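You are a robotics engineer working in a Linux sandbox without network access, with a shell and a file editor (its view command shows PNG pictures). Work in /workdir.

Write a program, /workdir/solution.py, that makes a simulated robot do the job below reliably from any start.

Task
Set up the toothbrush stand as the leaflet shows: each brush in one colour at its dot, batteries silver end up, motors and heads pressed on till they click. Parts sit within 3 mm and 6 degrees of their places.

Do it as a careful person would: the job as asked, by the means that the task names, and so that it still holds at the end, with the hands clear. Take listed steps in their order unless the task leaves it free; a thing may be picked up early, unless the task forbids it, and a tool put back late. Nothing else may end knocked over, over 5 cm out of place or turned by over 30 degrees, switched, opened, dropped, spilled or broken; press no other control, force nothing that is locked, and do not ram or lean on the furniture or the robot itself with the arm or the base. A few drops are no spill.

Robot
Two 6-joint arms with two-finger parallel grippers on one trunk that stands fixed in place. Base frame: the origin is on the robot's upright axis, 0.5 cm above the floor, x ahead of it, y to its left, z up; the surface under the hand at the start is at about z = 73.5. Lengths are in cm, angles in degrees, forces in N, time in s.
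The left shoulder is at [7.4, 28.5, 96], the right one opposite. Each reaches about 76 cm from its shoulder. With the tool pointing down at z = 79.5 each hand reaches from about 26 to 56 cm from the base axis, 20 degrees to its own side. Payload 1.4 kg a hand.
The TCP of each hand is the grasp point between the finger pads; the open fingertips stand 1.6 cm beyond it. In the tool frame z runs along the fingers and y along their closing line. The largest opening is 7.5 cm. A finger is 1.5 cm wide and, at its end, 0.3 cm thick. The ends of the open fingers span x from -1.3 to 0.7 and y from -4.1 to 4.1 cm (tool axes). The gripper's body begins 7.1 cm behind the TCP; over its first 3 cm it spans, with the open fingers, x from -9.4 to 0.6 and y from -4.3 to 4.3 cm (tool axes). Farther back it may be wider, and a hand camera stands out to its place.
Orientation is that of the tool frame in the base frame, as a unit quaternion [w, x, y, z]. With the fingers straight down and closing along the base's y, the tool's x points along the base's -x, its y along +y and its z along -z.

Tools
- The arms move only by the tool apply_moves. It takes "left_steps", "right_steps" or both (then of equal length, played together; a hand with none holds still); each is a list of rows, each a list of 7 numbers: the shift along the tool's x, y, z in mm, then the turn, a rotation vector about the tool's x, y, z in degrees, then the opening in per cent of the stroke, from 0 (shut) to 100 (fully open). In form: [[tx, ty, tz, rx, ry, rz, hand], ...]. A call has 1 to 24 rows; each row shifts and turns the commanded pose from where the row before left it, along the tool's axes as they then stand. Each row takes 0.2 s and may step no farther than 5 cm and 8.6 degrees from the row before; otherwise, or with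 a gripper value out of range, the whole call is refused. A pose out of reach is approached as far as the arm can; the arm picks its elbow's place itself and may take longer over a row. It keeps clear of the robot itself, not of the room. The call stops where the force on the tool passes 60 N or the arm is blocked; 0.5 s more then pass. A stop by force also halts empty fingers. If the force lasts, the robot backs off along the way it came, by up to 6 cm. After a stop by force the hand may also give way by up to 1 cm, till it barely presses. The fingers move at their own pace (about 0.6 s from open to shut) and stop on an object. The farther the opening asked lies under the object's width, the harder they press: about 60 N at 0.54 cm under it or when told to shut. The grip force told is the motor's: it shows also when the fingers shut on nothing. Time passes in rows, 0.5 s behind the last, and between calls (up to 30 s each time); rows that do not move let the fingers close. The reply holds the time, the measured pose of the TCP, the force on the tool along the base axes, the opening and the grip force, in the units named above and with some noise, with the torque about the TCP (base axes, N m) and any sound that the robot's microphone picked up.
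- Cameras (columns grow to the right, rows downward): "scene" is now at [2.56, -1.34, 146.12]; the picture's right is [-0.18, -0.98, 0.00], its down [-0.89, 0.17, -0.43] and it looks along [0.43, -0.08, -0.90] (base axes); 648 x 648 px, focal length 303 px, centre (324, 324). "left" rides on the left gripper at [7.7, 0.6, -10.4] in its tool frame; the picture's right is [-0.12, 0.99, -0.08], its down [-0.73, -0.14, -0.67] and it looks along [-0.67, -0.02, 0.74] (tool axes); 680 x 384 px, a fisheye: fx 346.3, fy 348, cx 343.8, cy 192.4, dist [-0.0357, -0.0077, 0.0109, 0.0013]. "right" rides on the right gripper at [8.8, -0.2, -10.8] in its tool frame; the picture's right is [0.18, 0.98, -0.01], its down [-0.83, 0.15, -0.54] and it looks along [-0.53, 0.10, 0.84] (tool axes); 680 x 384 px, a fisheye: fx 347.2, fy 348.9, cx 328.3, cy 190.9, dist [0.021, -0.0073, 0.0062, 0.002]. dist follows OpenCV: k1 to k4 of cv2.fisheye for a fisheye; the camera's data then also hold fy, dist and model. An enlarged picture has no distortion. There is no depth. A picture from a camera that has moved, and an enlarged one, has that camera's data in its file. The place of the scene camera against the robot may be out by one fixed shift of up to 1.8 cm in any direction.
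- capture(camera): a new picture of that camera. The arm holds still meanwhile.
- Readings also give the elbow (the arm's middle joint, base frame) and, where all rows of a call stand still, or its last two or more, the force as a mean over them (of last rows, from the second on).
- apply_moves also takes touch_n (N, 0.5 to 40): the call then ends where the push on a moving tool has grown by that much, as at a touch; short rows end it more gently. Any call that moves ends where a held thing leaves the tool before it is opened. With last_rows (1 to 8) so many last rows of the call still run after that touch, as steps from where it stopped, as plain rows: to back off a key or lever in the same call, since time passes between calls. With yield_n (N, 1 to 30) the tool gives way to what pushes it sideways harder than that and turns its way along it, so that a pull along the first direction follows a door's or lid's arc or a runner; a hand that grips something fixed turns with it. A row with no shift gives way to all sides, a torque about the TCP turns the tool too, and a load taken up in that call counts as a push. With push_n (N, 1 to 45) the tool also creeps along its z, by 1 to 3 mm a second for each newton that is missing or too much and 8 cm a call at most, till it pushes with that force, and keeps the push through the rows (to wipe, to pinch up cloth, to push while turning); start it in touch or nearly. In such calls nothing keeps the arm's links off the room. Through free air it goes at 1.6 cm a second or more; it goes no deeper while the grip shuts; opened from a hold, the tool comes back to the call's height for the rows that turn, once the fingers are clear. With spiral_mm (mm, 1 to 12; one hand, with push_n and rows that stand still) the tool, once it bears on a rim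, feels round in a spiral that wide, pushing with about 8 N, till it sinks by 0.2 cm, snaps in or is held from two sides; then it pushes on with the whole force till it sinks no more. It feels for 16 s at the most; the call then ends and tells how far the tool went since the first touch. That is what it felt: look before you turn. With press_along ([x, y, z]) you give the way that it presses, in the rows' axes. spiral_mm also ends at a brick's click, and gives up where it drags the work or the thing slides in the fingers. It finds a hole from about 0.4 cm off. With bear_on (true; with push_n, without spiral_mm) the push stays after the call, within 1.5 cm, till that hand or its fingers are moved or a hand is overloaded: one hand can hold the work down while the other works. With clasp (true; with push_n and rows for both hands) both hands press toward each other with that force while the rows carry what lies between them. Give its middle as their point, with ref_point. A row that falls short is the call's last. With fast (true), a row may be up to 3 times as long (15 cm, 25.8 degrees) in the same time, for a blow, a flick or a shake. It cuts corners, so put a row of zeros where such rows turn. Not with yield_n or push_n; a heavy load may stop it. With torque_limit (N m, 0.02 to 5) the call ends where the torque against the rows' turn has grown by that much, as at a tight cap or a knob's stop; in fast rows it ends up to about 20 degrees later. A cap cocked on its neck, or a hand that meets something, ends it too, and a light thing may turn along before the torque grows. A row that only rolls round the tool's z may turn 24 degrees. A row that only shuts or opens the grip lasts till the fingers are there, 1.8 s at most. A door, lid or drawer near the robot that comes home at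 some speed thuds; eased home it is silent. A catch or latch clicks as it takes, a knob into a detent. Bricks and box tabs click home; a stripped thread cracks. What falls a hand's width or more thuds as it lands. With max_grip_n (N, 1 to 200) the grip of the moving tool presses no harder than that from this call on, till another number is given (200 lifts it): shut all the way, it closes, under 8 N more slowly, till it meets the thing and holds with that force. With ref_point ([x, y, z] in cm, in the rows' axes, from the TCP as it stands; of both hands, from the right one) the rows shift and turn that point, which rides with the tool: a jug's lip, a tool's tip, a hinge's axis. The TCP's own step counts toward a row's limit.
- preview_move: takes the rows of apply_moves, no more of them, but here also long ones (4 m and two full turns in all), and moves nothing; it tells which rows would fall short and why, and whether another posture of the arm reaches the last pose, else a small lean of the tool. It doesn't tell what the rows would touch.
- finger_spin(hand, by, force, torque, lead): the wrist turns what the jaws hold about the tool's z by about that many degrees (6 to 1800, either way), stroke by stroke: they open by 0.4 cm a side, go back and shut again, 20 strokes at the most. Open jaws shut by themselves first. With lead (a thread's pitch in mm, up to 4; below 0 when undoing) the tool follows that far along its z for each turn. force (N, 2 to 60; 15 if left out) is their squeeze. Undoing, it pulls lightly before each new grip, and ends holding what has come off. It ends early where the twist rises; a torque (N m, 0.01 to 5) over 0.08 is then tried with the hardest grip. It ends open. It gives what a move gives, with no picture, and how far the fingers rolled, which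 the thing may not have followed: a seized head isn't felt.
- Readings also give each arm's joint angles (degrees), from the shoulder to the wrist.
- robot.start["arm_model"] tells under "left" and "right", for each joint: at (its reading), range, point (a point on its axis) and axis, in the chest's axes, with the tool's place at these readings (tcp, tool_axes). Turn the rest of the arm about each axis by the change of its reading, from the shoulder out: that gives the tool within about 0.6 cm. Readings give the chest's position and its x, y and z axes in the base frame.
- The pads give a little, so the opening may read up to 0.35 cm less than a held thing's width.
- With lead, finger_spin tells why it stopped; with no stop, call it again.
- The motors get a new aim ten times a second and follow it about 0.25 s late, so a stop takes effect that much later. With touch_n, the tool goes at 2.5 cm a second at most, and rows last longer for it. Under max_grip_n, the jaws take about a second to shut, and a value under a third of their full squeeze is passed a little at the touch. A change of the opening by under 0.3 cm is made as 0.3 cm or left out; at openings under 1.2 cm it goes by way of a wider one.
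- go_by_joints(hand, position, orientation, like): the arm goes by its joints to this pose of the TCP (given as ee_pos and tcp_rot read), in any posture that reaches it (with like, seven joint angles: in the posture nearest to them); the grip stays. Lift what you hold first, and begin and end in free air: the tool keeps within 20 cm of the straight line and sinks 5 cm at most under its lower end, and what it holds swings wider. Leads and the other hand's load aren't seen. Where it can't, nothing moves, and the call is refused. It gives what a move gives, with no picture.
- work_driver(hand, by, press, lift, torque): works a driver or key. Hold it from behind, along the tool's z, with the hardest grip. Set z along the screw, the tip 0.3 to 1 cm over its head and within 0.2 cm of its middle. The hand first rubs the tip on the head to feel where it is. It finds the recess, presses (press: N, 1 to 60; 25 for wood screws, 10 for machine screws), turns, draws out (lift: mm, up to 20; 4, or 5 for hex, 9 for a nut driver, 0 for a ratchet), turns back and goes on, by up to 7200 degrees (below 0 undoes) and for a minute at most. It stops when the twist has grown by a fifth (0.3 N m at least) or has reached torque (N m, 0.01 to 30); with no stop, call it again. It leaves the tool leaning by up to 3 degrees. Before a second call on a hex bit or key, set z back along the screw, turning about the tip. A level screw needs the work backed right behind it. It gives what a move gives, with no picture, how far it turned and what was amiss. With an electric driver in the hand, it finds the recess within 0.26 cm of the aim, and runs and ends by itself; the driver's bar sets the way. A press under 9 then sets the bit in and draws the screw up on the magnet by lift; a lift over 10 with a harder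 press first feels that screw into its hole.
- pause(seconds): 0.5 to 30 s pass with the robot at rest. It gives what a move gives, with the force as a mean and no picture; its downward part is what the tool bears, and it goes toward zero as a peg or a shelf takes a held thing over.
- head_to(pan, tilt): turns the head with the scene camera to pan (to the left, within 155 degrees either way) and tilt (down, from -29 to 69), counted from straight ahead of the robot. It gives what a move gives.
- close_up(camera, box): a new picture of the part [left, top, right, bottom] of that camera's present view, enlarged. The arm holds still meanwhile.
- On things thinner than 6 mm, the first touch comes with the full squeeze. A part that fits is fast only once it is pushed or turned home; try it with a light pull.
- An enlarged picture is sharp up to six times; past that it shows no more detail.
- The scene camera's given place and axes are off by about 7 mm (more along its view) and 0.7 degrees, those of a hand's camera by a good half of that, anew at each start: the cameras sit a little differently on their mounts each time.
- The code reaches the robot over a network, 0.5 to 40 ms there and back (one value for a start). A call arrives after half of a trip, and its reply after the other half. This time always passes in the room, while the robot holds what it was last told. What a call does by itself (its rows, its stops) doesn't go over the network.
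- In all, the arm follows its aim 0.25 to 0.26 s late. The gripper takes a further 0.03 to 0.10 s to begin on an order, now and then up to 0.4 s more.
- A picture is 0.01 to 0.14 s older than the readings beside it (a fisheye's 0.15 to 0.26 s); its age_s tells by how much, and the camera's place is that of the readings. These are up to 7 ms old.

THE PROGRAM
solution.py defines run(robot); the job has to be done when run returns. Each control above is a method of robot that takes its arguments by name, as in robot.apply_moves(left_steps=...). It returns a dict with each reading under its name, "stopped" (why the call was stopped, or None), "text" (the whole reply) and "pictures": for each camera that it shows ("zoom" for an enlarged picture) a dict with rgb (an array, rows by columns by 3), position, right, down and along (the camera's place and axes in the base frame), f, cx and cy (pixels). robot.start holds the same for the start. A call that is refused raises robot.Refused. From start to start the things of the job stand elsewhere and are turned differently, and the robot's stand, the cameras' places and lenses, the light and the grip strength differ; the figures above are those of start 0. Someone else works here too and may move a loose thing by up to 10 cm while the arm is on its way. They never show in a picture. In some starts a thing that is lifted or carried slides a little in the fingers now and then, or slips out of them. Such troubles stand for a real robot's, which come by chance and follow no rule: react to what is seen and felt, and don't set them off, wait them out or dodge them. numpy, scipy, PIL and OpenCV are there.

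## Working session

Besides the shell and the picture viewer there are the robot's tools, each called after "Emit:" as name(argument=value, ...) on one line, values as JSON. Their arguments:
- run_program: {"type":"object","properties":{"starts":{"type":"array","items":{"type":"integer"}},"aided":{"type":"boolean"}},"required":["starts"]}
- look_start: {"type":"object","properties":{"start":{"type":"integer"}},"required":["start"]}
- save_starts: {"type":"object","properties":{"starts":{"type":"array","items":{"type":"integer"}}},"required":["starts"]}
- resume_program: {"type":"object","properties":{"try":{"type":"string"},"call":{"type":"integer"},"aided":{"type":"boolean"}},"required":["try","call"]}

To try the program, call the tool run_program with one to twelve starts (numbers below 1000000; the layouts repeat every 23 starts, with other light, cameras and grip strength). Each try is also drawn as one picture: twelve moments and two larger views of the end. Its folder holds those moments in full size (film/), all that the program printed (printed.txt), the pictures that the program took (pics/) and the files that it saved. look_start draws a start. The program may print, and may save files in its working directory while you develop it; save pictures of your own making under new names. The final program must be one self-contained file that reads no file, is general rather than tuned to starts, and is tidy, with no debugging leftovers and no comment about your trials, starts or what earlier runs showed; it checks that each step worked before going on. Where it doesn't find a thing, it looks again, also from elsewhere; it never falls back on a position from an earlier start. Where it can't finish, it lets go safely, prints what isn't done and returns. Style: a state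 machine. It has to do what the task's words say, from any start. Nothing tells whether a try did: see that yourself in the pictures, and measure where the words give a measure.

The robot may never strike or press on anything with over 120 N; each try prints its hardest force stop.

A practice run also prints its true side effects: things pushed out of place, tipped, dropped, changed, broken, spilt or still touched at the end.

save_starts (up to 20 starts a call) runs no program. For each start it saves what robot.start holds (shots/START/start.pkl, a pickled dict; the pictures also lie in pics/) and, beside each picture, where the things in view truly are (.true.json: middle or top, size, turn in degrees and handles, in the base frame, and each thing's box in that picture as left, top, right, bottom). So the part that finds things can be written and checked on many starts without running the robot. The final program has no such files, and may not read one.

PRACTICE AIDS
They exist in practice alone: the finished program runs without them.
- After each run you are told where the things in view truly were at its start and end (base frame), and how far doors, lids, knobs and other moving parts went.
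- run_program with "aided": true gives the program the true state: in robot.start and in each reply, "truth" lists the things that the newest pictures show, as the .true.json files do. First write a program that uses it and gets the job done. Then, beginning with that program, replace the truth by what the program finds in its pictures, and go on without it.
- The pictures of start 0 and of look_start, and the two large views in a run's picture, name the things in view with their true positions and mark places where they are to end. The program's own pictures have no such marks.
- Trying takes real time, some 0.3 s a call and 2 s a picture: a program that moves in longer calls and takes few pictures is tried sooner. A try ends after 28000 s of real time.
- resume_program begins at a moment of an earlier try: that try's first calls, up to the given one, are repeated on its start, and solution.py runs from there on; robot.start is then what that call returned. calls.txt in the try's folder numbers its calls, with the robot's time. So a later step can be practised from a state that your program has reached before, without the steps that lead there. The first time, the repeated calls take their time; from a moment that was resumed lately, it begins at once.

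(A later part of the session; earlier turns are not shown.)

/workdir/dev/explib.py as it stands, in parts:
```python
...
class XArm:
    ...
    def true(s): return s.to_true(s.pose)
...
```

```bash
cd /workdir && cat src/c_parts.py src/d_arm.py
```

```text
# ------------------------------------------------------------------- parts

COLOURS = ("blue", "red", "green")
SOCKET_X = (-4.8, 1.0, 6.8)
BEAKER_X, TUBE_X, ROW_Y, DOT_Y, PLATE_TOP = -11.64, 12.28, 0.17, -3.35, 1.6
RINGS = [(x, 1.45, 2.0, 4.2) for x in SOCKET_X] + [(BEAKER_X, 2.55, 3.13, 2.7), (TUBE_X, 1.6, 2.1, 3.0)]
HOLDER_TOP = 0.8
TABLE = 73.5    # about where the table is; the stand tells it exactly


def rounded_box(length, width, height, r):
    ball = unit([p for p in itertools.product((0, 0.41, 1), repeat=3) if max(p) == 1])
    corner = np.array([length, width, height]) / 2 - r + r * ball
    return np.vstack([corner * s + height / 2 * UP for s in itertools.product((-1, 1), repeat=3)])


def oval(a, b, h, count=24):
    phi = np.arange(count) * 2 * math.pi / count
    return np.stack([a * np.cos(phi), b * np.sin(phi), h + 0 * phi], 1)


def stand_shapes(colours):
    rings = [Lathe([(outer, PLATE_TOP, "white"), (outer, top, "white"), (inner, top, "white"),
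                    (inner, PLATE_TOP, "white")], frame(p=[x, ROW_Y, 0])) for x, inner, outer, top in RINGS]
    dots = [Lathe([(0.8, 0, c), (0, 0, c)], frame(p=[x, DOT_Y, PLATE_TOP + 0.01])) for x, c in zip(SOCKET_X, colours)]
    return rings + dots + [Hull(rounded_box(30, 9.5, PLATE_TOP - 0.001, 0.3), "white")]


def handle_shapes(c):
    return [Lathe([(0, 0, c), (1.25, 0, c), (1.35, 0.15, c), (1.35, 6.2, c), (1.07, 6.2, c), (1.07, 7.05, c),
                   (1.0, 7.2, c), (0.85, 7.2, c), (0.82, 3.2, c), (0, 3.2, c)])]


def battery_shapes(c):
    return [Lathe([(0, 0, c), (0.71, 0, c), (0.71, 3.6, "silver"), (0.71, 4.9, "silver"), (0.265, 4.9, "steel"),
                   (0.265, 5.05, "steel"), (0, 5.05, "steel")])]


def motor_shapes(c):
    return [Lathe([(0, 2.2, c), (1.15, 2.2, c), (1.22, 0, c), (1.35, 0, c), (1.355, 2.62, "white"), (1.355, 3.39, c),
                   (1.27, 4.3, c), (0.9, 5.6, c), (0.24, 5.6, "steel"), (0.24, 7.08, "steel"), (0.16, 7.2, "steel"),
                   (0, 7.2, "steel")])]


def head_shapes(c):
    return [Lathe([(0, 0, c), (0.72, 0, c), (0.71, 1.8, c), (0.355, 3.4, c), (0.32, 5.15, c)]),
            Lathe([(0, -0.3, "white"), (0.655, -0.3, "white"), (0.655, 0.3, "white"), (0.585, 0.3, "white"),
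                   (0.585, 0.99, "white"), (0, 0.99, "white")], frame(about(0, 90 * DEG), [0, 0, 5.7]))]


def tube_shapes(c):
    return [Hull(np.vstack([oval(1.63, 1.63, 2.1), oval(2.325, 0.15, 11.6)]), c),
            Lathe([(0, 0, "white"), (1.5, 0, "white"), (1.5, 2.1, "white")])]


def beaker_shapes(c):
    return [Lathe([(0, 0, c), (2.3, 0, c), (2.845, 8.5, c), (2.78, 8.6, c), (2.5, 8.6, c), (2.0, 0.4, c), (0, 0.4, c)])]


@dataclass(eq=False)
class Kind:
    """One sort of part, at the size that goes with a 30 cm stand; heights count from its foot."""
    name: str
    shapes: object
    tiers: tuple        # (from, to, radius) of the cylinders that enclose it
    patch: float        # the height of the middle of its own colour
    grips: tuple        # (height, width across x, width across y or None) where it may be held
    squeeze: float
    seat: float         # the height of its foot over the stand's underside, once it is home
    entry: float        # how far it travels from the mouth of its place until it is home
    keyed: bool = False
    clicks: bool = False

    @property
    def length(self):
        return self.tiers[-1][1]

    @property
    def radius(self):
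        return self.tiers[0][2]


HANDLE = Kind("handle", handle_shapes, ((0, 6.2, 1.35), (6.2, 7.2, 1.07)), 3.5,
              ((5.0, 2.7, 2.7),), 30, 1.6, 2.6)
BATTERY = Kind("battery", battery_shapes, ((0, 5.05, 0.71),), 1.8,
               ((4.1, 1.42, 1.42),), 25, 4.8, 4.0)
MOTOR = Kind("motor", motor_shapes, ((0, 4.6, 1.35), (4.6, 5.6, 1.15), (5.6, 7.2, 0.3)), 2.7,
             ((2.6, 2.7, 2.7),), 50, 7.8, 1.0, clicks=True)
HEAD = Kind("head", head_shapes, ((0, 2.6, 0.72), (2.6, 5.0, 0.5), (5.0, 6.36, 0.85)), 2.0,
            ((5.7, 1.31, 1.3),), 50, 13.4, 1.6, keyed=True, clicks=True)
TUBE = Kind("tube", tube_shapes, ((0, 2.1, 1.5), (2.1, 7.0, 1.95), (7.0, 11.6, 2.3)), 6.8,
            ((9.0, None, 1.1),), 20, 1.6, 1.4, keyed=True)
BEAKER = Kind("beaker", beaker_shapes, ((0, 4.3, 2.55), (4.3, 8.6, 2.85)), 4.5,
              ((7.2, 5.55, 5.55),), 20, 1.6, 1.1)
STEPS = ((HANDLE,), (BATTERY,), (MOTOR,), (HEAD,), (TUBE, BEAKER))
KINDS_OF = {**{c: (HANDLE, MOTOR, HEAD) for c in COLOURS}, "black": (BATTERY,), "teal": (TUBE,), "yellow": (BEAKER,)}


class Part(Body):
    """A part of the set. Its state is "missing", "loose", "held", "placed" (at its place) or "home"."""

    def __init__(self, kind, colour, pose=None, scale=1.0):
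        super().__init__(kind.shapes(colour), pose, scale)
        self.kind, self.colour, self.state = kind, colour, "missing"
        self.socket = None
        self.tries = 0

    def __str__(self):
        return self.kind.name if self.colour not in COLOURS else f"{self.colour} {self.kind.name}"

    @property
    def axis(self):
        return self.pose[:3, 2]

    @property
    def middle(self):
        return self.point(self.kind.length / 2 * UP)

    @property
    def upright(self):
        return self.axis[2] > 0.9

    def skin(self):
        """Points all over the part, in its own axes."""
        return self.scale * np.vstack([oval(r, r, h, 6 if r < 1 else 10) for low, high, r in self.kind.tiers
                                       for h in np.linspace(low, high, 2 + int((high - low) / 3))])


def finger_shapes(opening):
    tip = [(0.53, 0, 1.6), (0.53, 0.28, 1.6), (-0.7, 0, 1.6), (-0.7, 0.28, 1.6)]
    kink = [(0.5, 0, -0.92), (0.5, 0.73, -0.92), (-2.45, -0.03, -0.92), (-2.45, 0.44, -0.92)]
    root = [(0.65, 0.3, -5.4), (0.65, 2.43, -5.4), (-6.5, 0.53, -3.6), (-6.5, 1.2, -3.6), (-6.5, 0.3, -5.4)]
    return [Hull([(x, side * (opening / 2 + t), z) for x, t, z in piece], "robot")
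            for side in (1, -1) for piece in (tip + kink, kink + root)]


def palm_shapes(opening):
    half = opening / 2 + 3.6
    outline = ((1.2, -5.0), (1.2, -10), (-9.5, -10), (-9.5, -3.3))
    return [Hull([(x, y, z) for x, z in outline for y in (-half, half)], "robot")]


def rod(a, b, r):
    length = norm(b - a)
    return Lathe([(0, -r, "robot"), (r, -r, "robot"), (r, length + r, "robot"), (0, length + r, "robot")],
                 frame(turn_onto(UP, b - a), a))


SHELF = frame(p=[4.5, 0, 84.5]), (23.5, 88, 5)    # the plate that carries the arms: its underside and size
TRUNK = [Body([Hull(rounded_box(*SHELF[1], 0.1), "robot")], SHELF[0]), Body([rod(89 * UP, 135 * UP, 3.5)], np.eye(4))]


def hand_balls(opening):
    """Balls (x, y, z, radius) in the tool's axes that fill the fingers, the gripper and its camera."""
    balls = []
    for z, back, front_t, back_t, count in ((1.45, -0.75, 0.3, 0.3, 3), (0.6, -1.4, 0.46, 0.36, 3),
                                            (-0.3, -2.0, 0.62, 0.42, 4), (-1.3, -3.0, 0.9, 0.6, 5),
                                            (-2.4, -4.7, 1.3, 0.9, 5), (-3.7, -6.5, 1.8, 1.3, 5),
                                            (-5.7, -9.4, 2.5, 3.3, 6)):
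        for s in np.linspace(0, 1, count):
            r = (front_t + s * (back_t - front_t)) / 2
            x = (0.58 - front_t / 2) * (1 - s) + (back + back_t / 2) * s
            balls += [(x, side * (opening / 2 + r), z, r) for side in (1, -1)]
    balls += [(x, y, -8.6, 1.9) for x in (-0.9, -4.4, -7.9) for y in (-3.2, 0, 3.2)]
    balls += [(-4.4, 0, -12, 3.3), (-4.4, 0, -16.6, 3.5), (1, 0, -13, 1.2), (3.5, 0, -13, 1.2), (6, 0, -13, 1.2)]
    return np.array(balls)


# -------------------------------------------------------------------- arms

FULL_OPENING = 7.5
STIFFNESS = np.array([80, 80, 80, 12, 10, 10]) * 100.0    # N cm per radian
FRICTION = np.array([0.55, 1.0, 0.7, 0.6, 0.75, 0.65]) * DEG
ERROR_MEAN = np.r_[np.zeros(6), 0, 0.4, 0.3, 1.0, 0.1, 0.1, [-0.1] * 6, np.zeros(6)]
ERROR_SIZE = np.r_[1.2, 1.5, 2, 2.5, 2.5, 2.5, 0.15, 0.4, 0.8, 1.0, 0.2, 0.2, [0.08] * 6, [0.1] * 3, [0.3] * 3]


class Trouble(Exception):
    """A step didn't go as it should."""


class Stopped(Trouble):
    """The robot ended a move early."""


class Arm:
    """One arm with its gripper and camera. Poses are true ones unless they are called read or aimed."""

    def __init__(self, robot, side):
        self.robot, self.side, self.reply = robot, side, robot.start
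        self.outward = 1 if side == "left" else -1
        self.kin = Kinematics(robot.start["arm_model"][side], np.array(robot.start["chest position"]))
        self.ends = self.kin.low.copy(), self.kin.high.copy()
        self.reading = self.aim = read_pose(robot.start, side)
        self.lens = robot.start["pictures"][side]
        self.mount = inv(self.reading) @ camera_pose(self.lens)
        self.mount_fix = np.eye(4)
        self.errors = ERROR_MEAN.copy()
        self.local = np.eye(4)
        self.lag = np.array([-FRICTION, FRICTION])
        self.gap = FULL_OPENING
        self.held = self.hold = self.other = None
        self.heard = ""

    # The motors' readings against the truth: offsets, sag under the arm's weight, play, and the tool's seat.

    def error_terms(self, q, strain):
        """What each joint error adds to each joint, for read joints (..., 6) and the motors' pull on them."""
        shoulder, elbow, pitch, wrist = self.kin.chain(q)
        hand = (self.kin.forward(q) @ [-4.4, 0, -9, 1])[..., :3]
        plane = about(2, q[..., 0]) @ about(1, q[..., 1:4].sum(-1))
        masses = [((shoulder + elbow) / 2, 1.3), ((elbow + pitch) / 2, 1.0), ((pitch + 3 * wrist) / 4, 0.85), (hand, 0.7)]
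        terms = np.zeros(q.shape + (18,))
        terms[..., :6] = np.eye(6)
        for i, at in enumerate((shoulder, elbow, pitch, wrist)):
            moment = sum(0.098 * m * np.cross(UP, p - at) for p, m in masses[i:])
            terms[..., i + 1, 6 + i] = (moment * plane[..., 0 if i == 3 else 1]).sum(-1)
        terms[..., 3, 10], terms[..., 4, 11] = np.tanh(terms[..., 3, 8] / 0.08), np.tanh(terms[..., 4, 9] / 0.08)
        terms[..., 12:] = np.eye(6) * np.tanh(strain / (0.3 * DEG))
        return terms * DEG

    def tool_seat(self):
        return frame(rot(self.errors[21:] * DEG), self.errors[18:21])

    def model(self, q, strain):
        return self.kin.forward(q + self.error_terms(q, strain) @ self.errors[:18]) @ self.tool_seat()

    def joints_for(self, T, strain=0.0):
        """The joints that are read when the tool truly is at T."""
        true = q = self.kin.inverse(T @ inv(self.tool_seat() @ self.local))[0]
        for _ in range(3):
            q = true - self.error_terms(q, strain) @ self.errors[:18]
        return q

    def set_errors(self, errors):
        self.errors, self.local = errors, np.eye(4)
        offset = self.error_terms(self.joints, 0.0) @ errors[:18]
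        self.kin.low, self.kin.high = self.ends[0] + np.maximum(offset, 0), self.ends[1] + np.minimum(offset, 0)

    @property
    def joints(self):
        return self.kin.inverse(self.reading)[0]

    @property
    def strain(self):
        return self.kin.inverse(self.aim)[0] - self.joints

    @property
    def pose(self):
        return self.model(self.joints, self.strain) @ self.local

    @property
    def posture(self):
        return self.kin.inverse(self.pose)[0]

    @property
    def opening(self):
        return self.reply[self.side + "_opening"]

    @property
    def force(self):
        return np.array(self.reply.get(self.side + "_mean force", self.reply[self.side + "_wrist_force"]))

    # Moves.

    def note(self, reply):
        self.reply, self.reading = reply, read_pose(reply, self.side)
        self.heard += reply["text"]
        if reply["stopped"]:
            self.aim = self.reading
        if self.held:
            self.held.pose = self.pose @ self.hold
        if reply["stopped"]:
            raise Stopped(reply["stopped"])

    def play(self, aims, still=2, **options):
        """Aims the motors at each set of joints in turn, a row apiece, and then rests for some rows."""
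        rows, aim, hand = [], self.aim, 100 * self.gap / FULL_OPENING
        for q in aims:
            goal = self.kin.forward(np.clip(q, self.ends[0] + [0, 0, 2 * DEG, 0, 0, 0], self.ends[1]))
            d = difference(goal, aim)
            for left in range(max(1, math.ceil(max(norm(d[:3]) / 4.9, norm(d[3:]) / (8.5 * DEG)))), 0, -1):
                step = inv(aim) @ between(aim, goal, 1 / left)
                rows.append([*(step[:3, 3] * 10), *(rotvec(step[:3, :3]) / DEG), hand])
                aim = aim @ step
            aim = goal
        rows += [[0, 0, 0, 0, 0, 0, hand]] * still
        self.aim = aim
        for i in range(0, len(rows), 24):
            steps = {self.side + "_steps": np.array(rows[i:i + 24], float).tolist()}
            self.note(self.robot.apply_moves(**steps, **options))

    def lead(self, way):
        """How far the aim has to run ahead of joints that turn this way, to overcome their friction."""
        return np.where(way > 0, self.lag[1], self.lag[0])

    def learn_lag(self, travel):
        """Takes the lag of the joints that have just come far enough to show it."""
        for j in np.flatnonzero(np.abs(travel) > 1.2 * DEG):
            lag = self.lag[int(travel[j] > 0)]
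            lag[j] += 0.5 * np.clip(self.strain[j] - lag[j], -DEG, DEG)

    def follow(self, postures, pace=1.0, still=2, **options):
        """Goes through true postures, easing in and out, with the aim running ahead of the friction."""
        corners = np.vstack([self.joints, self.joints_for(self.kin.forward(np.array(postures)))])
        path = np.vstack([np.linspace(a, b, 8) for a, b in zip(corners, corners[1:])])
        T = self.kin.forward(path)
        shift = np.linalg.norm(np.diff(T[:, :3, 3], axis=0), axis=1)
        turn = np.linalg.norm(np.diff(T[:, :3, :3], axis=0), axis=(1, 2)) / math.sqrt(2)
        effort = np.r_[0, np.cumsum(np.maximum(shift / 3.5, turn / (7 * DEG)) / pace + 1e-9)]
        count = math.ceil(effort[-1] + 2.4)
        speed = np.minimum(np.minimum(np.arange(1, count + 1) / 2.5, np.arange(count, 0, -1) / 4.5), 1)
        ticks = np.r_[0, np.cumsum(speed)] / speed.sum() * effort[-1]
        q = np.stack([np.interp(ticks, effort, path[:, j]) for j in range(6)], 1)
        aims, ahead, run = [], self.strain, np.zeros(6)
        for before, after in zip(q, q[1:]):
            step = after - before
            run = np.where(step * run < 0, step, run + step)
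            ahead = np.where(np.abs(run) > 0.08 * DEG, self.lead(run), ahead)
            aims.append(after + ahead)
        self.play(aims, still, **options)
        if still > 1:
            self.learn_lag(run)

    def line(self, T, pace=1.0, still=2, **options):
        start = self.pose
        count = math.ceil(norm(T[:3, 3] - start[:3, 3]) / 1.5 + 1e-6)
        poses = np.array([between(start, T, (i + 1) / count) for i in range(count)])
        self.follow(self.kin.inverse(poses)[0], pace, still, **options)

    def sinking(self, q):
        """The way that each joint is to come in by: that of a descent, and yaw against wrist yaw."""
        way = np.sign(np.linalg.lstsq(self.kin.jacobian(q), np.r_[-UP, 0, 0, 0], rcond=None)[0])
        way[[0, 4, 5]] = 1
        return way

    def settle(self, T, point, within, tries=5):
        """Brings the tool to T, judged at a point that rides with it. Sticking joints can't make small steps,
        so each try backs off and comes in with a run-up. Returns how far off the point is sideways."""
        way = self.sinking(self.joints)
        goal, spot = self.joints_for(T, way), apply(inv(T), point)
        for _ in range(tries):
            aim = goal + self.lead(way)
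            back = goal - way * np.array([1.3, 2.2, 1.6, 1.6, 1.8, 1.6]) * DEG + self.lead(-way)
            self.play([aim + s * (back - aim) for s in (1, 1, 0.5, 0.3, 0.15, 0)], 3)
            self.lag[(way > 0).astype(int), range(6)] += 0.75 * np.clip(goal - self.joints, -DEG, DEG)
            miss = apply(self.pose, spot) - point
            log('settle', self.side, miss, (self.joints - goal) / DEG)  #DBG
            if norm(miss[:2]) < within and abs(miss[2]) < 0.1 + within:
                break
        return norm(miss[:2])

    def grip(self, gap, squeeze=None):
        """Opens or shuts the fingers to a gap in cm."""
        self.gap = float(np.clip(gap, 0, FULL_OPENING))
        self.play([], 2, **({} if squeeze is None else {"max_grip_n": squeeze}))

    def anchor(self):
        """Gives the robot the aim outright, so that the rows from here on start from a known pose."""
        x, y, z, w = Rotation.from_matrix(self.aim[:3, :3]).as_quat().tolist()
        try:
            self.note(self.robot.go_by_joints(hand=self.side, position=self.aim[:3, 3].tolist(),
                                              orientation=[w, x, y, z]))
        except self.robot.Refused:
            log('anchor refused')  #DBG
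            self.play([])

    # Pictures.

    def look(self, point=None, size=14.0):
        """The camera's whole view, or an enlarged one that spans size (cm) around a point."""
        if point is None:
            picture = self.robot.capture(camera=self.side)["pictures"][self.side]
            self.reading = camera_pose(picture) @ inv(self.mount)
        else:
            whole = View(self.lens, self.pose @ self.mount_fix @ self.mount)
            half = int(np.clip(size / 2 / whole.pixel_size(point), 56, whole.size.min() / 2))
            u, v = np.clip(whole.project(point), half, whole.size - half).astype(int).tolist()
            box = [u - half, v - half, u + half, v + half]
            picture = self.robot.close_up(camera=self.side, box=box)["pictures"]["zoom"]
        return HandView(picture, self)

    def body(self, pose=None):
        """The arm as a camera sees it."""
        pose = self.pose if pose is None else pose
        q = self.kin.inverse(pose)[0]
        shoulder, elbow, pitch, wrist = self.kin.chain(q)
        ends = [(self.kin.base - 5 * UP, shoulder, 6), (shoulder, elbow, 5), (elbow, pitch, 5),
                (pitch, apply(pose, [-4.4, 0, -12]), 4), (wrist, self.yaw_motor(q), 4.2)]
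        links = [rod(apply(inv(pose), a), apply(inv(pose), b), r) for a, b, r in ends]
        return Body(finger_shapes(self.opening) + palm_shapes(self.opening) + links, pose)

    def yaw_motor(self, q):
        return self.kin.chain(q)[3] - 6.0 * (about(2, q[..., 0]) @ about(1, q[..., 1:4].sum(-1)))[..., 0]

    def balls(self, q, opening, load=None):
        """Centres (n, m, 3) and radii (m) of balls that fill the arm in true postures q, with a load's points."""
        hand = np.vstack([hand_balls(opening), np.r_[self.mount[:3, 3] + [0.5, 0, -0.9], 2.1]])
        if load is not None:
            hand = np.vstack([hand, np.c_[load, np.zeros(len(load))]])
        shoulder, elbow, pitch, _ = self.kin.chain(q)
        links = [self.yaw_motor(q), (shoulder + 2 * elbow) / 3] + [elbow + s * (pitch - elbow) for s in np.linspace(0, 1, 5)]
        centres = np.concatenate([apply_each(self.kin.forward(q), hand[:, :3]), np.stack(links, 1)], 1)
        return centres, np.r_[hand[:, 3], np.full(len(links), 4.3)]


class HandView(View):
    """A picture from a hand, with the state of the arm that took it."""

    def __init__(self, picture, arm):
        self.arm, self.joints, self.strain, self.own = arm, arm.joints, arm.strain, arm.body()
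        self.mount = inv(arm.reading) @ camera_pose(picture)
        super().__init__(picture, arm.pose @ self.in_tool)
        self.robot = [*TRUNK, arm.other.body()]

    @property
    def in_tool(self):
        return self.arm.mount_fix @ self.mount

    @property
    def tool(self):
        return self.pose @ inv(self.in_tool)

    @property
    def screens(self):
        self.own.pose = self.tool
        return [self.own, *self.robot]

    def remodel(self):
        self.pose = self.arm.model(self.joints, self.strain) @ self.in_tool

    def adopt(self):
        """Lets the arm take this view's fitted pose as its own."""
        self.arm.local = inv(self.arm.model(self.joints, self.strain)) @ self.tool
```

```bash
cd /workdir && cat src/e_space.py src/f_see.py src/h_job.py src/z_dbg.py dev/lib.py dev/build.py
```

```text
# -------------------------------------------------------------- free space

FAR = 3.5    # clearances over this aren't told apart


class Space:
    """What an arm has to keep clear of: a floor, and boxes and cylinders."""

    def __init__(self, floor, other=None):
        self.floor, self.solids = floor, []
        self.box(*SHELF)
        self.cylinder(frame(p=[0, 0, 60]), 4, 80)
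        for y in (-30, 30):
            self.cylinder(frame(p=[6, y, 89]), 6, 10)
        if other:
            self.arm(other, other.posture)

    def box(self, foot, size):
        self.add(foot, np.array(size) / 2, False)

    def cylinder(self, foot, radius, height):
        self.add(foot, np.array([radius, radius, height / 2]), True)

    def add(self, foot, half, rounded):
        middle = foot @ frame(p=half * UP)
        self.solids.append((middle, half, rounded, np.abs(middle[:3, :3]) @ half + FAR))

    def part(self, part):
        for low, high, r in part.scale * np.array(part.kind.tiers):
            self.cylinder(part.pose @ frame(p=low * UP), r, high - low)

    def arm(self, arm, q):
        T = arm.kin.forward(q)
        shoulder, elbow, pitch, wrist = arm.kin.chain(q)
        self.box(T @ frame(p=[-4.4, 0, -11]), (12, arm.opening + 9, 14))
        self.box(T @ frame(p=[2, 0, -16]), (20, 8, 8))
        for a, b in ((shoulder, elbow), (elbow, pitch), (pitch, wrist), (wrist, arm.yaw_motor(q))):
            self.cylinder(frame(turn_onto(UP, b - a), a - 4 * unit(b - a)), 5.5, norm(b - a) + 8)

    def clearances(self, arm, q, opening, load=None):
        """For each posture, the arm's least distance from the solids, and from the floor."""
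        centres, radii = arm.balls(q, opening, load)
        P, r = centres.reshape(-1, 3), np.tile(radii, len(q))
        x, y, z = np.ascontiguousarray(P.T)
        least = np.full(len(P), FAR)
        for middle, half, rounded, reach in self.solids:
            c = middle[:3, 3]
            i = np.flatnonzero(np.abs(y - c[1]) < reach[1] + r)
            i = i[(np.abs(x[i] - c[0]) < reach[0] + r[i]) & (np.abs(z[i] - c[2]) < reach[2] + r[i])]
            if len(i):
                d = np.abs((P[i] - c) @ middle[:3, :3])
                d = np.c_[np.hypot(d[:, 0], d[:, 1]), d[:, 2]] - half[1:] if rounded else d - half
                away = np.linalg.norm(np.maximum(d, 0), axis=1) + np.minimum(d.max(1), 0)
                least[i] = np.minimum(least[i], away - r[i])
        shoulder, elbow = arm.kin.chain(q)[:2]
        camera, upper = (arm.kin.forward(q) @ arm.mount)[:, :3, 3] - shoulder, unit(elbow - shoulder)
        own = np.linalg.norm(camera - np.maximum((camera * upper).sum(1), 0)[:, None] * upper, axis=1) - 7
        return np.minimum(least.reshape(len(q), -1).min(1), own), (centres[..., 2] - radii).min(1) - self.floor

    def clearance(self, arm, q, opening, load=None):
        return np.minimum(*self.clearances(arm, q, opening, load))

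    def route(self, arm, goal, start=None):
        """Postures that take the arm and its load to the goal: straight up, across, and straight down."""
        start = arm.posture if start is None else start
        load = apply(arm.hold, arm.held.skin()) if arm.held else None
        opening = arm.opening if arm.held else max(arm.gap, arm.opening)
        kin, chance = arm.kin, np.random.default_rng(1)

        def clear(q):
            return self.clearance(arm, q, opening, load)

        def nearest(T):
            q = kin.inverse(T)[0]
            return np.clip(q, kin.low + np.array([2, 2, 14, 2, 2, 2]) * DEG, kin.high - 2 * DEG)

        def column(q):
            qs = np.vstack([q, nearest(shifted(kin.forward(q), np.arange(1, 17)[:, None] * 1.5 * UP))])
            room = clear(np.vstack([qs, (qs[1:] + qs[:-1]) / 2]))
            good = np.minimum(room[1:len(qs)], room[len(qs):]) >= min(room[0] - 0.12, 0.5)
            return qs[:1 + int(np.cumprod(good).sum())]

        ends = [column(start), column(goal)]
        first, count = len(ends[0]), len(ends[0]) + len(ends[1])
        for need, extra in ((2.0, 0), (2.0, 40), (1.0, 80), (0.4, 120)):
            mix = chance.uniform(-0.3, 1.3, (extra + 1, 1)).clip(0, 1)
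            spread = chance.uniform([-14, -14, 0], [10, 14, 24], (extra + 1, 3)) * chance.uniform(0.2, 1, (extra + 1, 1))
            vias = nearest(shifted(kin.forward(start + mix * (goal - start)), spread))
            vias[::5, 1:5] = np.radians([-5, 90, 65, 0])
            nodes = np.vstack([*ends, vias])
            spots = np.c_[kin.forward(nodes)[:, :3, 3], nodes * [10, 10, 10, 10, 10, 8]]
            cost = np.linalg.norm(spots[:, None] - spots, axis=2) + 1e-6
            known = np.abs(np.arange(len(nodes))[:, None] - np.arange(len(nodes))) == 1
            known[count:], known[:, count:], known[first - 1, first], known[first, first - 1] = False, False, False, False
            free = clear(nodes) >= need
            graph = np.where(known, cost, (cost + 2) * (free[:, None] & free))
            for _ in range(150):
                before = dijkstra(graph, indices=0, return_predecessors=True)[1]
                if before[first] < 0:
                    break
                path = [first]
                while path[0]:
                    path.insert(0, before[path[0]])
                for a, b in zip(path, path[1:]):
                    if not known[a, b] and clear(np.linspace(nodes[a], nodes[b], 3 + int(cost[a, b]))).min() < need - 0.05:
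                        graph[a, b] = graph[b, a] = 0
                        break
                    known[a, b] = True
                else:
                    return nodes[path[1:]]
        return None


# ---------------------------------------------------------- finding things

VIVID = ("red", "green", "blue", "teal", "yellow")
WIDE_STAGES = ((3, 10), (2, 8), (2, 6), (2, 4), (1, 3), (1, 2))


def paint_map(view):
    """For each pixel the vivid paint that it shows, or 0."""
    if view.paints is None:
        tones = tone(view.level(1))
        light = tones.mean(2)
        hue = tones - light[..., None]
        plain = (light > np.percentile(light[::4, ::4], 30)) & (np.linalg.norm(hue, axis=2) < 0.45)
        hue -= np.median(hue[::4, ::4][plain[::4, ::4]], axis=0)
        ids = np.array([PAINT_ID[c] for c in VIVID])
        likeness = hue @ unit(PAINT_HUE[ids]).T.astype(np.float32)
        view.paints = np.where(likeness.max(2) > 0.32, ids[likeness.argmax(2)], 0).astype(np.uint8)
    return view.paints


def blobs(mask, least=12):
    """The pixels (column, row) of each patch in a mask."""
    _, labels, stats, _ = cv2.connectedComponentsWithStats(mask.astype(np.uint8))
    return [np.argwhere(labels[y:y + h, x:x + w] == i)[:, ::-1] + [x, y]
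            for i, (x, y, w, h, area) in enumerate(stats) if i and area >= least]


def find_stand(view, level):
    """Looks for three dots in a row and lays the stand on them. Returns it, or None."""
    dots = []
    for colour in COLOURS:
        for pixels in blobs(paint_map(view) == PAINT_ID[colour]):
            flat = view.on_level(pixels, level + PLATE_TOP)
            small, large = 2 * np.sqrt(np.abs(np.linalg.eigvalsh(np.cov(flat[:, :2].T))))
            if 0.5 < small and large < min(1.2, 1.5 * small):
                dots.append((colour, flat.mean(0)))
    given, best = view.pose, (0.45, None)
    for (ca, a), (cb, b), (cc, c) in itertools.permutations(dots, 3):
        if len({ca, cb, cc}) == 3 and 8.5 < norm(c - a) < 14.5 and norm(b - (a + c) / 2) < 0.6:
            scale = norm(c - a) / (SOCKET_X[2] - SOCKET_X[0])
            pose = frame(about(2, bearing(c - a)), b) @ frame(p=-scale * np.array([SOCKET_X[1], DOT_Y, PLATE_TOP]))
            stand = Body(stand_shapes((ca, cb, cc)), pose, scale)
            stand.colours = ca, cb, cc
            share = Fit().loosen(view, leeway(2, 4)).watch(view, [stand], view.screens).solve(WIDE_STAGES).share(stand)
            view.pose, best = given, max(best, (share, stand), key=lambda found: found[0])
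    return best[1]


def sight_stand(view, stand, others=(), reach=45):
    """Sets the view's pose by the stand. Returns how well that pins it down, or None where it doesn't."""
    given = view.pose
    if view.inside(view.project(stand.point([[x, 0, top] for x, _, _, top in RINGS]))).sum() >= 3:
        aim_view(view, [stand], [*view.screens, *others], reach, 3)
        fit = Fit().loosen(view, leeway(2, 6), given).watch(view, [stand], [*view.screens, *others]).solve(WIDE_STAGES)
        log('sight', fit.support[id(stand)], difference(view.pose, given) / np.repeat([1, DEG], 3))  #DBG
        if fit.share(stand) > 0.5 and fit.support[id(stand)][0] > 60:
            return fit.spread(view)
    view.pose = given
    return None


def fix_mount(arm, views):
    """Finds where the hand's camera really sits, from the fingers in its pictures."""
    found = []
    for view in views:
        seen = View(arm.lens | {"rgb": view.rgb}, view.mount)
        fingers, palm = Body(view.own.shapes[:4], np.eye(4)), Body(view.own.shapes[4:5], np.eye(4))
        aim_view(seen, [fingers], [palm], 30, 3)
        fit = Fit().loosen(seen, leeway(0.4, 0.12), view.mount).watch(seen, [fingers], [palm])
        share = fit.solve(((3, 14), *WIDE_STAGES)).share(fingers)
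        found.append((share, difference(seen.pose, view.mount)))
    top = max(share for share, _ in found)
    fix = np.median([x for share, x in found if share > 0.8 * top], axis=0)
    log('mount', arm.side, np.array([share for share, _ in found]), fix / np.repeat([1, DEG], 3))  #DBG
    arm.mount_fix = nudged(arm.mount, fix) @ inv(arm.mount)


class Calibration:
    """Works out both arms' joint errors, and the stand's place and size, from sightings of the stand."""

    def __init__(self, arms, stand):
        self.arms, self.stand, self.sightings = arms, stand, []

    def add(self, view, spread):
        seen = inv(self.stand.pose) @ view.pose
        seen[:3, 3] /= self.stand.scale
        weight = np.linalg.inv(3 * spread + np.linalg.inv(leeway(0.07, 0.2)))
        self.sightings.append((view.arm, view.joints, view.strain, view.mount, seen, weight))

    def solve(self):
        stand, n = self.stand, len(ERROR_MEAN)
        x = np.r_[self.arms[0].errors, self.arms[1].errors, stand.pose[:3, 3], bearing(stand.pose[:3, 0]), stand.scale]
        mean = np.r_[ERROR_MEAN, ERROR_MEAN, x[-5:-3], TABLE, x[-2], 0.97]
        prior = np.diag(np.r_[ERROR_SIZE, ERROR_SIZE, 10, 10, 1, 1, 0.05] ** -2.0)
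        for trust in (1e4, 1e3, 100, 30, 20, 20):
            H, g = prior.copy(), prior @ (mean - x)
            for arm, q, strain, mount, seen, weight in self.sightings:
                tool = arm.model(q, strain)
                modelled = tool @ arm.mount_fix @ mount
                measured = stand.pose @ frame(seen[:3, :3], seen[:3, 3] * stand.scale)
                eye, R, lever = modelled[:3, 3], tool[:3, :3], measured[:3, 3] - stand.pose[:3, 3]
                J = np.zeros((6, len(x)))
                own = J[:, n * self.arms.index(arm):]
                own[:, :18] = arm.kin.jacobian(q, eye) @ arm.error_terms(q, strain)
                own[:3, 18:21], own[:3, 21:n], own[3:, 21:n] = R, np.cross(R.T, eye - tool[:3, 3]).T * DEG, R * DEG
                J[:3, -5:-2], J[:, -2], J[:3, -1] = -np.eye(3), -np.r_[np.cross(UP, lever), UP], -lever / stand.scale
                miss = difference(measured, modelled)
                W = weight / (1 + miss @ weight @ miss / trust)
                H, g = H + J.T @ W @ J, g + J.T @ W @ miss
            x = x + np.linalg.solve(H, g)
            for i, arm in enumerate(self.arms):
                arm.set_errors(x[n * i:n * i + n])
            stand.pose, stand.scale = frame(about(2, x[-2]), x[-5:-2]), x[-1]
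        log('calibration', len(self.sightings), x[-5:-2], x[-2] / DEG, '%.3f' % x[-1], 'sd', np.sqrt(np.diag(np.linalg.inv(H)))[-5:] * [1, 1, 1, 57, 100], x[:6], x[n:n + 6])  #DBG


# --------------------------------------------------------------- the job

class Job:
    def __init__(self, robot):
        self.robot = robot
        self.arms = [Arm(robot, side) for side in ("left", "right")]
        self.arms[0].other, self.arms[1].other = self.arms[::-1]
        self.views = []

    def blind_space(self, arm):
        space = Space(TABLE + 15, arm.other)
        space.box(frame(p=[63, 0, TABLE]), (22, 200, 30))
        for y in (-60, 60):
            space.box(frame(p=[30, y, TABLE]), (100, 20, 80))
        return space

    def side_pose(self, arm, x, y, z, course, lean):
        return frame(leaning(arm.outward * course * DEG, lean * DEG), [x, arm.outward * y, z])

    def survey(self):
        for arm in self.arms:
            arm.follow([arm.kin.inverse(self.side_pose(arm, *REST))[0]])
            arm.anchor()
        scene = View(self.robot.capture(camera="scene")["pictures"]["scene"])
        scene.robot = [*TRUNK, *(arm.body() for arm in self.arms)]
        for arm in self.arms:
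            for spot in SWEEP + (REST,):
                arm.follow([arm.kin.inverse(self.side_pose(arm, *spot))[0]], still=3)
                self.views.append(arm.look())
            fix_mount(arm, [v for v in self.views if v.arm is arm])
        stands = [s for s in (find_stand(v, TABLE) for v in self.views) if s]
        log('stands', [(s.pose[:2, 3], round(s.scale, 2)) for s in stands])  #DBG
        self.stand = min(stands, key=lambda s: sum(norm(s.pose - t.pose) + 20 * abs(s.scale - t.scale) for t in stands))
        self.calibration = Calibration(self.arms, self.stand)
        for reach in (45, 20):
            self.calibration.sightings.clear()
            for view in self.views:
                view.remodel()
                spread = sight_stand(view, self.stand, reach=reach)
                if spread is not None:
                    self.calibration.add(view, spread)
            self.calibration.solve()
        for arm in self.arms:
            space = self.blind_space(arm)
            q = outlooks(arm, self.stand.point(3 * UP), (22, 28, 34, 42, 50), (-20, -10, 0, 10, 20, 30, 40), (-25, 0, 25))
            q = q[space.clearance(arm, q, FULL_OPENING) > 2]
            used = [s[1] for s in self.calibration.sightings if s[0] is arm] or [arm.joints]
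            chosen = []
            for _ in range(6):
                chosen.append(q[np.linalg.norm((q[:, None] - (used + chosen)) * [2, 1.5, 1, 1, 1, 0.6], axis=2).min(1).argmax()])
            for goal in sorted(chosen, key=lambda c: c[5] * arm.outward):
                path = space.route(arm, goal)
                if path is None: log('no path'); continue
                arm.follow(path, still=3)
                view = arm.look()
                self.views.append(view)
                spread = sight_stand(view, self.stand, reach=30)
                if spread is not None:
                    self.calibration.add(view, spread)
            arm.follow(space.route(arm, arm.kin.inverse(self.side_pose(arm, *REST))[0]))
        self.calibration.solve()
        self.scene = scene


REST = (26, 32, 97, -80, 15)
SWEEP = ((33, 13, 96, -55, 5), (37, 18, 101, -15, 25), (38, 30, 101, 25, 25), (32, 30, 96, 0, 3), (33, 32, 96, 65, 12), (27, 32, 96, 105, 20))


def outlooks(arm, point, reaches, leans, asides=(0,), tilt=28):
    """True postures from which the hand's camera has the point in the open part of its view."""
    course, lean, reach, aside = (g.ravel() for g in np.meshgrid(np.arange(-180, 180, 15), leans, reaches, asides))
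    R = leaning(course * DEG, lean * DEG)
    ray = (about(1, -tilt * DEG) @ about(0, aside * DEG))[..., 2]
    T = frame(R, point - (R @ (arm.mount[:3, 3] + reach[:, None] * ray)[..., None])[..., 0])
    q, room = arm.kin.inverse(T)
    return q[(room > 3 * DEG) & (np.abs(q[:, 0]) < 110 * DEG)]


def run(robot):
    robot = Recorder(robot)  #DBG
    job = Job(robot)
    robot.job = job  #DBG
    job.survey()


import pickle, time
np.set_printoptions(precision=2, suppress=True, linewidth=200)
DBG = dict(n=0, file=None, t0=time.time())


def log(*a):
    if DBG['file'] is None:
        DBG['file'] = open('log.txt', 'w')
    print('[%d]' % DBG['n'], *[('%.2f' % x if isinstance(x, float) else x) for x in a], file=DBG['file'], flush=True)


class Recorder:
    def __init__(s, robot):
        s.r, s.start, s.Refused = robot, robot.start, robot.Refused
        s.f = None if getattr(robot, '__dict__', {}).get('replay') else open('rec.pkl', 'wb')
        DBG['rec'] = s
        s.rec('start', {}, robot.start)

    def rec(s, name, k, r):
        if s.f:
            d = None if r is None else dict(r, pictures={c: {a: b for a, b in p.items() if a != 'rgb'} for c, p in r['pictures'].items()})
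            pickle.dump(dict(n=DBG['n'], name=name, k=k, r=d), s.f); s.f.flush()

    def __getattr__(s, name):
        def call(**k):
            DBG['n'] += 1
            try: r = getattr(s.r, name)(**k)
            except s.Refused as e:
                log('REFUSED', name, str(e)[:200]); s.rec(name, k, None); raise
            s.rec(name, k, r)
            extra = [l for l in r['text'].split('\n') if l and not l.startswith(('left_', 'right_', 'time_s', 'chest', 'head pan')) and 'joints allow' not in l]
            if name not in ('capture', 'close_up') and (extra or r['stopped']): log('REPLY', r['stopped'], extra)
            return r
        return call
import pickle,json,glob,sys,time,os
for _f in sorted(glob.glob('/workdir/src/*.py')): exec(compile(open(_f).read(),_f,'exec'))
sys.path.insert(0,'/workdir/dev')
from mont import mont
DBG['file']=sys.stdout
def quiet(): DBG['file']=open('/dev/null','w')
def draw(view,bodies,others=(),z=1,col=(0,255,255),sp=5):
    im=cv2.resize(view.rgb[:,:,::-1],None,fx=z,fy=z,interpolation=cv2.INTER_CUBIC).copy()
    for b in bodies:
        o=Outline(view,b,[x for x in (*bodies,*others) if x is not b],sp)
        for u in view.project(o.P): cv2.circle(im,tuple(int(x) for x in np.round(((u+.5)*z-.5)*16)),12,col,-1,cv2.LINE_AA,4)
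    return im
def records(run):
    out=[]
    with open(run+'/rec.pkl','rb') as f:
        while True:
            try: out.append(pickle.load(f))
            except EOFError: break
    fs=sorted((f for f in glob.glob(run+'/pics/*.png') if not os.path.basename(f).startswith('000_')),key=lambda f:int(os.path.basename(f).split('_')[0]))
    es=[e for e in out[1:] if e['r'] and e['r']['pictures']]
    for e,f in zip(es,fs[len(fs)-len(es):]): e['file']=f
    return out
class End(BaseException): pass
class Replay:
    class Refused(Exception): pass
    def __init__(s,run):
        s.replay=True; s.run=run; s.L=records(run); s.i=0; s.start=s.full(s.L[0])
    def full(s,e):
        r=dict(e['r']); r['pictures']={c:dict(p,rgb=cv2.imread(e.get('file') or '%s/pics/000_%s.png'%(s.run,c))[:,:,::-1].copy()) for c,p in r['pictures'].items()}; return r
    def __getattr__(s,name):
        def call(**k):
            s.i+=1
            if s.i>=len(s.L) or s.L[s.i]['name']!=name: raise End(s.i,name)
            if s.L[s.i]['r'] is None: raise s.Refused()
            return s.full(s.L[s.i])
        return call
def truth(start):
    T={}
    for c in('scene','left','right'):
        for t in json.load(open(f'/workdir/shots/{start%23}/pics/000_{c}.true.json'))['things']:
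            if 'centre' in t: T[t['name']+(str(round(t['centre'][1])) if t['name']=='battery' else '')]=t
    return T
import sys,glob,re
final='final' in sys.argv
out=''
for f in sorted(glob.glob('/workdir/src/*.py')):
    if final and 'z_dbg' in f: continue
    for l in open(f):
        if final and l.rstrip().endswith('#DBG'): continue
        out+=l
for a in sys.argv[1:]:
    if a.endswith('.py'): out+='\n\n'+open(a).read()
open('/workdir/solution.py','w').write(out); compile(out,'solution.py','exec'); print(len(out.split('\n')),'lines')
```

```bash
cd /workdir && sed -n 66,108p src/b_vision.py; cat dev/mont.py; ls runs; cat runs/010_start6/log.txt | cut -c1-200; python3 -c "
import json
for c in ('scene',):
    d=json.load(open('shots/6/pics/000_scene.true.json'))
    for t in d['things']: print({k:v for k,v in t.items() if k not in('box',)})
"
```

```text
                    points.append(r * heading(phi) + h * UP + t * way)
                    tangents.append(np.tile(way, (count, 1)))
        return apply(self.at, np.vstack(points)), np.vstack(tangents) @ self.at[:3, :3].T

    def cast(self, eye, rays):
        """Distance, paint and surface normal where each ray first meets the surface."""
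        e, d = apply(self.back, eye), rays @ self.at[:3, :3]
        nr, nh = self.normal.T
        r0, h0 = self.pts[:-1].T
        k = nr * r0 + nh * (h0 - e[2])
        dd, ed, dz = (d[:, :2] ** 2).sum(1)[:, None], (d[:, :2] @ e[:2])[:, None], d[:, 2:]
        ee = e[:2] @ e[:2]
        a = nr * nr * dd - (nh * dz) ** 2
        b = nr * nr * ed + k * nh * dz
        disc = b * b - a * (nr * nr * ee - k * k)
        root = np.sqrt(np.maximum(disc, 0))
        a = np.where(np.abs(a) < 1e-12, 1e-12, a)
        best = np.full(a.shape, np.inf)
        for t in ((-b - root) / a, (-b + root) / a):
            dr = np.sqrt(np.maximum(ee + t * (2 * ed + t * dd), 0)) - r0
            dh = e[2] + t * dz - h0
            along = dr * self.run[:, 0] + dh * self.run[:, 1]
            ok = (t > 0) & (along >= 0) & (along <= self.length) & (np.abs(dr * nr + dh * nh) < 1e-4)
            best = np.where(ok & (t < best), t, best)
        which = best.argmin(1)
        t = best[np.arange(len(d)), which]
        out = unit(e[:2] + np.where(np.isfinite(t), t, 0)[:, None] * d[:, :2])
        return t, self.paint[which], np.c_[out * nr[which, None], nh[which]] @ self.at[:3, :3].T


class Hull:
    """A convex solid of one paint."""

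    def __init__(self, points, paint, creases=False):
        self.pts = np.array(points, float)
        hull = ConvexHull(self.pts)
        self.planes, self.paint = hull.equations, PAINT_ID[paint]
        pairs = [(f, g, *np.delete(hull.simplices[f], k)) for f in range(len(self.planes))
                 for k, g in enumerate(hull.neighbors[f]) if f < g]
        self.pairs = np.array(pairs)
        bend = (self.planes[self.pairs[:, 0], :3] * self.planes[self.pairs[:, 1], :3]).sum(1)
        self.sharp = (bend < 0.6) & creases
        self.middle = (self.pts.min(0) + self.pts.max(0)) / 2
import sys,cv2,numpy as np
def mont(files,out,cols=3,w=None):
    t=[cv2.imread(f) if isinstance(f,str) else f for f in files]
    if w: t=[cv2.resize(i,(w,int(i.shape[0]*w/i.shape[1])),interpolation=cv2.INTER_AREA) for i in t]
    H=max(i.shape[0] for i in t);W=max(i.shape[1] for i in t)
    t=[cv2.copyMakeBorder(i,0,H-i.shape[0],0,W-i.shape[1],0) for i in t]
    while len(t)%cols: t.append(t[0]*0)
    cv2.imwrite(out,np.vstack([np.hstack(t[i:i+cols]) for i in range(0,len(t),cols)]))
if __name__=='__main__':
    mont(sys.argv[3:],'/workdir/dev/a.png',int(sys.argv[1]),int(sys.argv[2]))
003_start2
004_start6
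005_start6
007_start6
008_start6
009_start6
010_start22
010_start6
[1] REPLY None ["left joints allow a turn about the tool's z of: [30.0, -220.0]"]
[3] REPLY None ["right joints allow a turn about the tool's z of: [220.0, -30.0]"]
[6] REPLY None ["left joints allow a turn about the tool's z of: [100.0, -140.0]"]
[8] REPLY None ["left joints allow a turn about the tool's z of: [130.0, -110.0]"]
[10] REPLY None ["left joints allow a turn about the tool's z of: [150.0, -90.0]"]
[12] REPLY None ["left joints allow a turn about the tool's z of: [120.0, -120.0]"]
[14] REPLY None ["left joints allow a turn about the tool's z of: [190.0, -50.0]"]
[16] REPLY None ["left joints allow a turn about the tool's z of: [240.0, -10.0]"]
[18] REPLY None ["left joints allow a turn about the tool's z of: [60.0, -200.0]"]
[19] REPLY None ["left joints allow a turn about the tool's z of: [30.0, -220.0]"]
[20] mount left [0.89 0.91 0.9  0.79 0.89 0.9  0.5 ] [ 0.37  0.08 -0.49 -0.02 -0.01  0.02]
[21] REPLY None ["right joints allow a turn about the tool's z of: [140.0, -100.0]"]
[23] REPLY None ["right joints allow a turn about the tool's z of: [110.0, -130.0]"]
[25] REPLY None ["right joints allow a turn about the tool's z of: [90.0, -150.0]"]
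[27] REPLY None ["right joints allow a turn about the tool's z of: [120.0, -120.0]"]
[29] REPLY None ["right joints allow a turn about the tool's z of: [50.0, -190.0]"]
[31] REPLY None ["right joints allow a turn about the tool's z of: [10.0, -240.0]"]
[33] REPLY None ["right joints allow a turn about the tool's z of: [200.0, -60.0]"]
[34] REPLY None ["right joints allow a turn about the tool's z of: [220.0, -30.0]"]
[35] mount right [0.98 0.98 0.99 0.87 0.99 0.5  0.98] [-0.17 -0.36  0.4   0.03 -0.03 -0.01]
[35] stands [(array([42.11,  0.21]), 0.99), (array([42.41,  0.14]), 1.0), (array([43.96, -0.98]), 1.07), (array([42.08, -1.11]), 0.96), (array([41.5 ,  0.08]), 0.99)]
[35] sight [328 430] [-2.57 -1.19  0.45  2.17 -3.61  1.13]
[35] sight [331 411] [-2.52 -1.28  0.17  1.87 -3.25  1.72]
[35] sight [288 381] [-2.49 -1.21  0.66  3.46 -1.67  0.86]
[35] sight [23 43] [-0.74  1.22  0.54  1.07  0.91 -0.61]
[35] sight [301 383] [-2.99  0.88  0.08  1.33 -2.52 -2.43]
[35] sight [273 344] [-2.75  1.09  0.36  1.35 -2.95 -1.93]
[35] sight [232 348] [-4.01  1.29  3.02 -2.35 -1.99 -3.82]
[35] sight [ 53 113] [-2.66 -3.44  2.34  1.42 -0.92 -1.11]
[35] calibration 6 [45.73  1.07 72.76] -88.64 1.013 sd [0.42 0.4  0.58 0.56 0.95] [ 0.27 -0.03 -0.72 -0.7  -3.31 -0.98] [ 0.44  0.56 -1.1  -1.55  0.18  1.68]
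[35] sight [354 478] [-0.13 -0.17  0.05  0.46 -0.32  0.35]
[35] sight [332 411] [-0.31 -0.21 -0.07  0.25 -0.44  0.03]
[35] sight [288 381] [-0.34 -0.21  0.53  0.3   0.08  0.33]
[35] sight [42 62] [-1.5   0.52  1.42  0.66 -0.65  0.4 ]
[35] sight [328 427] [-0.07  0.13  0.03 -0.24 -0.18 -0.26]
[35] sight [270 344] [-0.25  0.3   0.07 -0.4  -0.26 -0.03]
[35] sight [234 348] [-1.65  0.72  3.   -2.24  0.69 -1.86]
[35] sight [ 77 119] [-0.93 -2.71  1.81  0.47  0.32  0.02]
[35] calibration 7 [45.75  1.46 72.82] -88.18 1.003 sd [0.4  0.38 0.57 0.54 0.84] [ 0.42  0.04 -0.55 -1.11 -3.42 -1.3 ] [ 1.03  1.41 -1.73 -1.76  0.35  1.87]
[36] REPLY None ["left joints allow a turn about the tool's z of: [230.0, -10.0]"]
[37] REPLY None ["left joints allow a turn about the tool's z of: [230.0, -10.0]"]
[38] sight [289 379] [-0.05  0.21 -0.5   0.32 -0.48  0.03]
[39] REPLY None ["left joints allow a turn about the tool's z of: [40.0, -20.0]"]
[40] sight [254 327] [ 0.88  0.29 -0.38  0.83 -0.34  0.25]
[41] REPLY None ["left joints allow a turn about the tool's z of: [230.0, -30.0]"]
[42] sight [290 342] [ 0.68  0.03 -0.3   0.97 -0.2   0.35]
[43] REPLY None ["left joints allow a turn about the tool's z of: [70.0, -30.0]"]
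[44] REPLY None ["left joints allow a turn about the tool's z of: [70.0, -30.0]"]
[45] sight [237 318] [-0.87 -0.29  1.05  0.95  0.55  1.09]
[46] REPLY None ["left joints allow a turn about the tool's z of: [10.0, -240.0]"]
[47] sight [196 268] [-1.63  0.78  3.6   1.74  1.64  1.61]
[48] REPLY None ["left joints allow a turn about the tool's z of: [10.0, -40.0]"]
[49] sight [397 459] [-0.81 -0.07  0.02  0.8  -1.85  0.01]
[50] REPLY None ["left joints allow a turn about the tool's z of: [30.0, -220.0]"]
[51] REPLY None ["right joints allow a turn about the tool's z of: [0.0, -240.0]"]
[52] REPLY None ["right joints allow a turn about the tool's z of: [0.0, -240.0]"]
[53] sight [250 336] [-0.02  0.11 -0.22 -0.21  0.09 -0.2 ]
[54] REPLY None ["right joints allow a turn about the tool's z of: [20.0, -230.0]"]
[55] sight [236 297] [ 1.59 -0.32  0.17 -0.99  1.3  -0.25]
[56] REPLY None ["right joints allow a turn about the tool's z of: [40.0, -200.0]"]
[57] sight [329 393] [ 0.88 -0.6   0.34 -0.37  0.7   0.21]
[58] REPLY None ["right joints allow a turn about the tool's z of: [110.0, -140.0]"]
[59] sight [291 386] [ 0.49 -0.14 -0.32 -0.6   0.25  0.01]
[60] REPLY None ["right joints allow a turn about the tool's z of: [120.0, -130.0]"]
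[61] sight [230 307] [ 0.48 -0.45 -0.44 -0.57 -0.13 -0.13]
[62] REPLY None ["right joints allow a turn about the tool's z of: [240.0, 0.0]"]
[63] sight [334 357] [-0.32  0.44 -0.32  0.84 -1.41 -0.05]
[64] REPLY None ["right joints allow a turn about the tool's z of: [220.0, -30.0]"]
[64] calibration 19 [45.18  0.9  73.19] -88.79 1.010 sd [0.19 0.21 0.38 0.28 0.34] [-0.1  -0.17 -0.21  0.35 -3.43 -1.29] [ 0.36  0.12 -0.31 -0.82 -0.06  1.7 ]
{'name': 'toothbrush stand', 'centre': [44.9, 0.6, 75.6], 'size': [30.9, 9.8, 4.3], 'yaw': -89.0, 'tilt': 0, 'foot_top_z': [73.4, 77.8]}
{'name': 'blue brush handle', 'centre': [46.1, 38.4, 77.2], 'size': [2.8, 2.8, 7.4], 'yaw': -179.0, 'tilt': 0, 'foot_top_z': [73.4, 80.9]}
{'name': 'battery', 'centre': [56.5, -9.5, 76.0], 'size': [1.5, 1.5, 5.2], 'yaw': 152.0, 'tilt': 0, 'foot_top_z': [73.4, 78.6]}
{'name': 'red brush handle', 'centre': [31.0, 11.6, 77.2], 'size': [2.8, 2.8, 7.4], 'yaw': 131.0, 'tilt': 0, 'foot_top_z': [73.4, 80.9]}
{'name': 'battery', 'centre': [33.7, -37.1, 76.0], 'size': [1.5, 1.5, 5.2], 'yaw': 107.0, 'tilt': 0, 'foot_top_z': [73.4, 78.6]}
{'name': 'green brush handle', 'centre': [46.6, 18.9, 77.2], 'size': [2.8, 2.8, 7.4], 'yaw': -134.0, 'tilt': 0, 'foot_top_z': [73.4, 80.9]}
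{'name': 'battery', 'centre': [61.2, -15.6, 76.0], 'size': [1.5, 1.5, 5.2], 'yaw': -111.0, 'tilt': 0, 'foot_top_z': [73.4, 78.6]}
{'name': 'yellow rinsing beaker', 'centre': [55.6, -0.2, 77.9], 'size': [5.9, 5.9, 8.8], 'yaw': -4.0, 'tilt': 0, 'foot_top_z': [73.4, 82.3]}
{'name': 'teal toothpaste tube', 'centre': [45.0, -37.4, 79.4], 'size': [4.8, 3.4, 11.9], 'yaw': -35.0, 'tilt': 0, 'foot_top_z': [73.4, 85.4]}
{'name': 'blue brush motor', 'centre': [60.2, 25.5, 74.8], 'size': [2.8, 2.8, 7.4], 'yaw': -174.0, 'tilt': 90, 'foot_top_z': [73.4, 76.2]}
{'name': 'blue brush head', 'centre': [54.8, -29.5, 77.5], 'size': [1.5, 1.8, 6.5], 'yaw': -99.0, 'tilt': 0, 'foot_top_z': [74.3, 80.8]}
{'name': 'red brush motor', 'centre': [45.0, 29.5, 74.8], 'size': [2.8, 2.8, 7.4], 'yaw': -150.0, 'tilt': 90, 'foot_top_z': [73.4, 76.2]}
{'name': 'red brush head', 'centre': [54.5, -26.1, 77.5], 'size': [1.5, 1.8, 6.5], 'yaw': -99.0, 'tilt': 0, 'foot_top_z': [74.3, 80.8]}
{'name': 'green brush motor', 'centre': [60.7, 37.0, 74.8], 'size': [2.8, 2.8, 7.4], 'yaw': -102.0, 'tilt': 90, 'foot_top_z': [73.4, 76.2]}
{'name': 'green brush head', 'centre': [55.8, -32.2, 77.5], 'size': [1.5, 1.8, 6.5], 'yaw': -95.0, 'tilt': 0, 'foot_top_z': [74.3, 80.8]}
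{'name': 'spares holder', 'centre': [53.7, -29.8, 74.6], 'size': [15.4, 11.3, 2.3], 'yaw': -84.0, 'tilt': 0, 'foot_top_z': [73.5, 75.7]}
```

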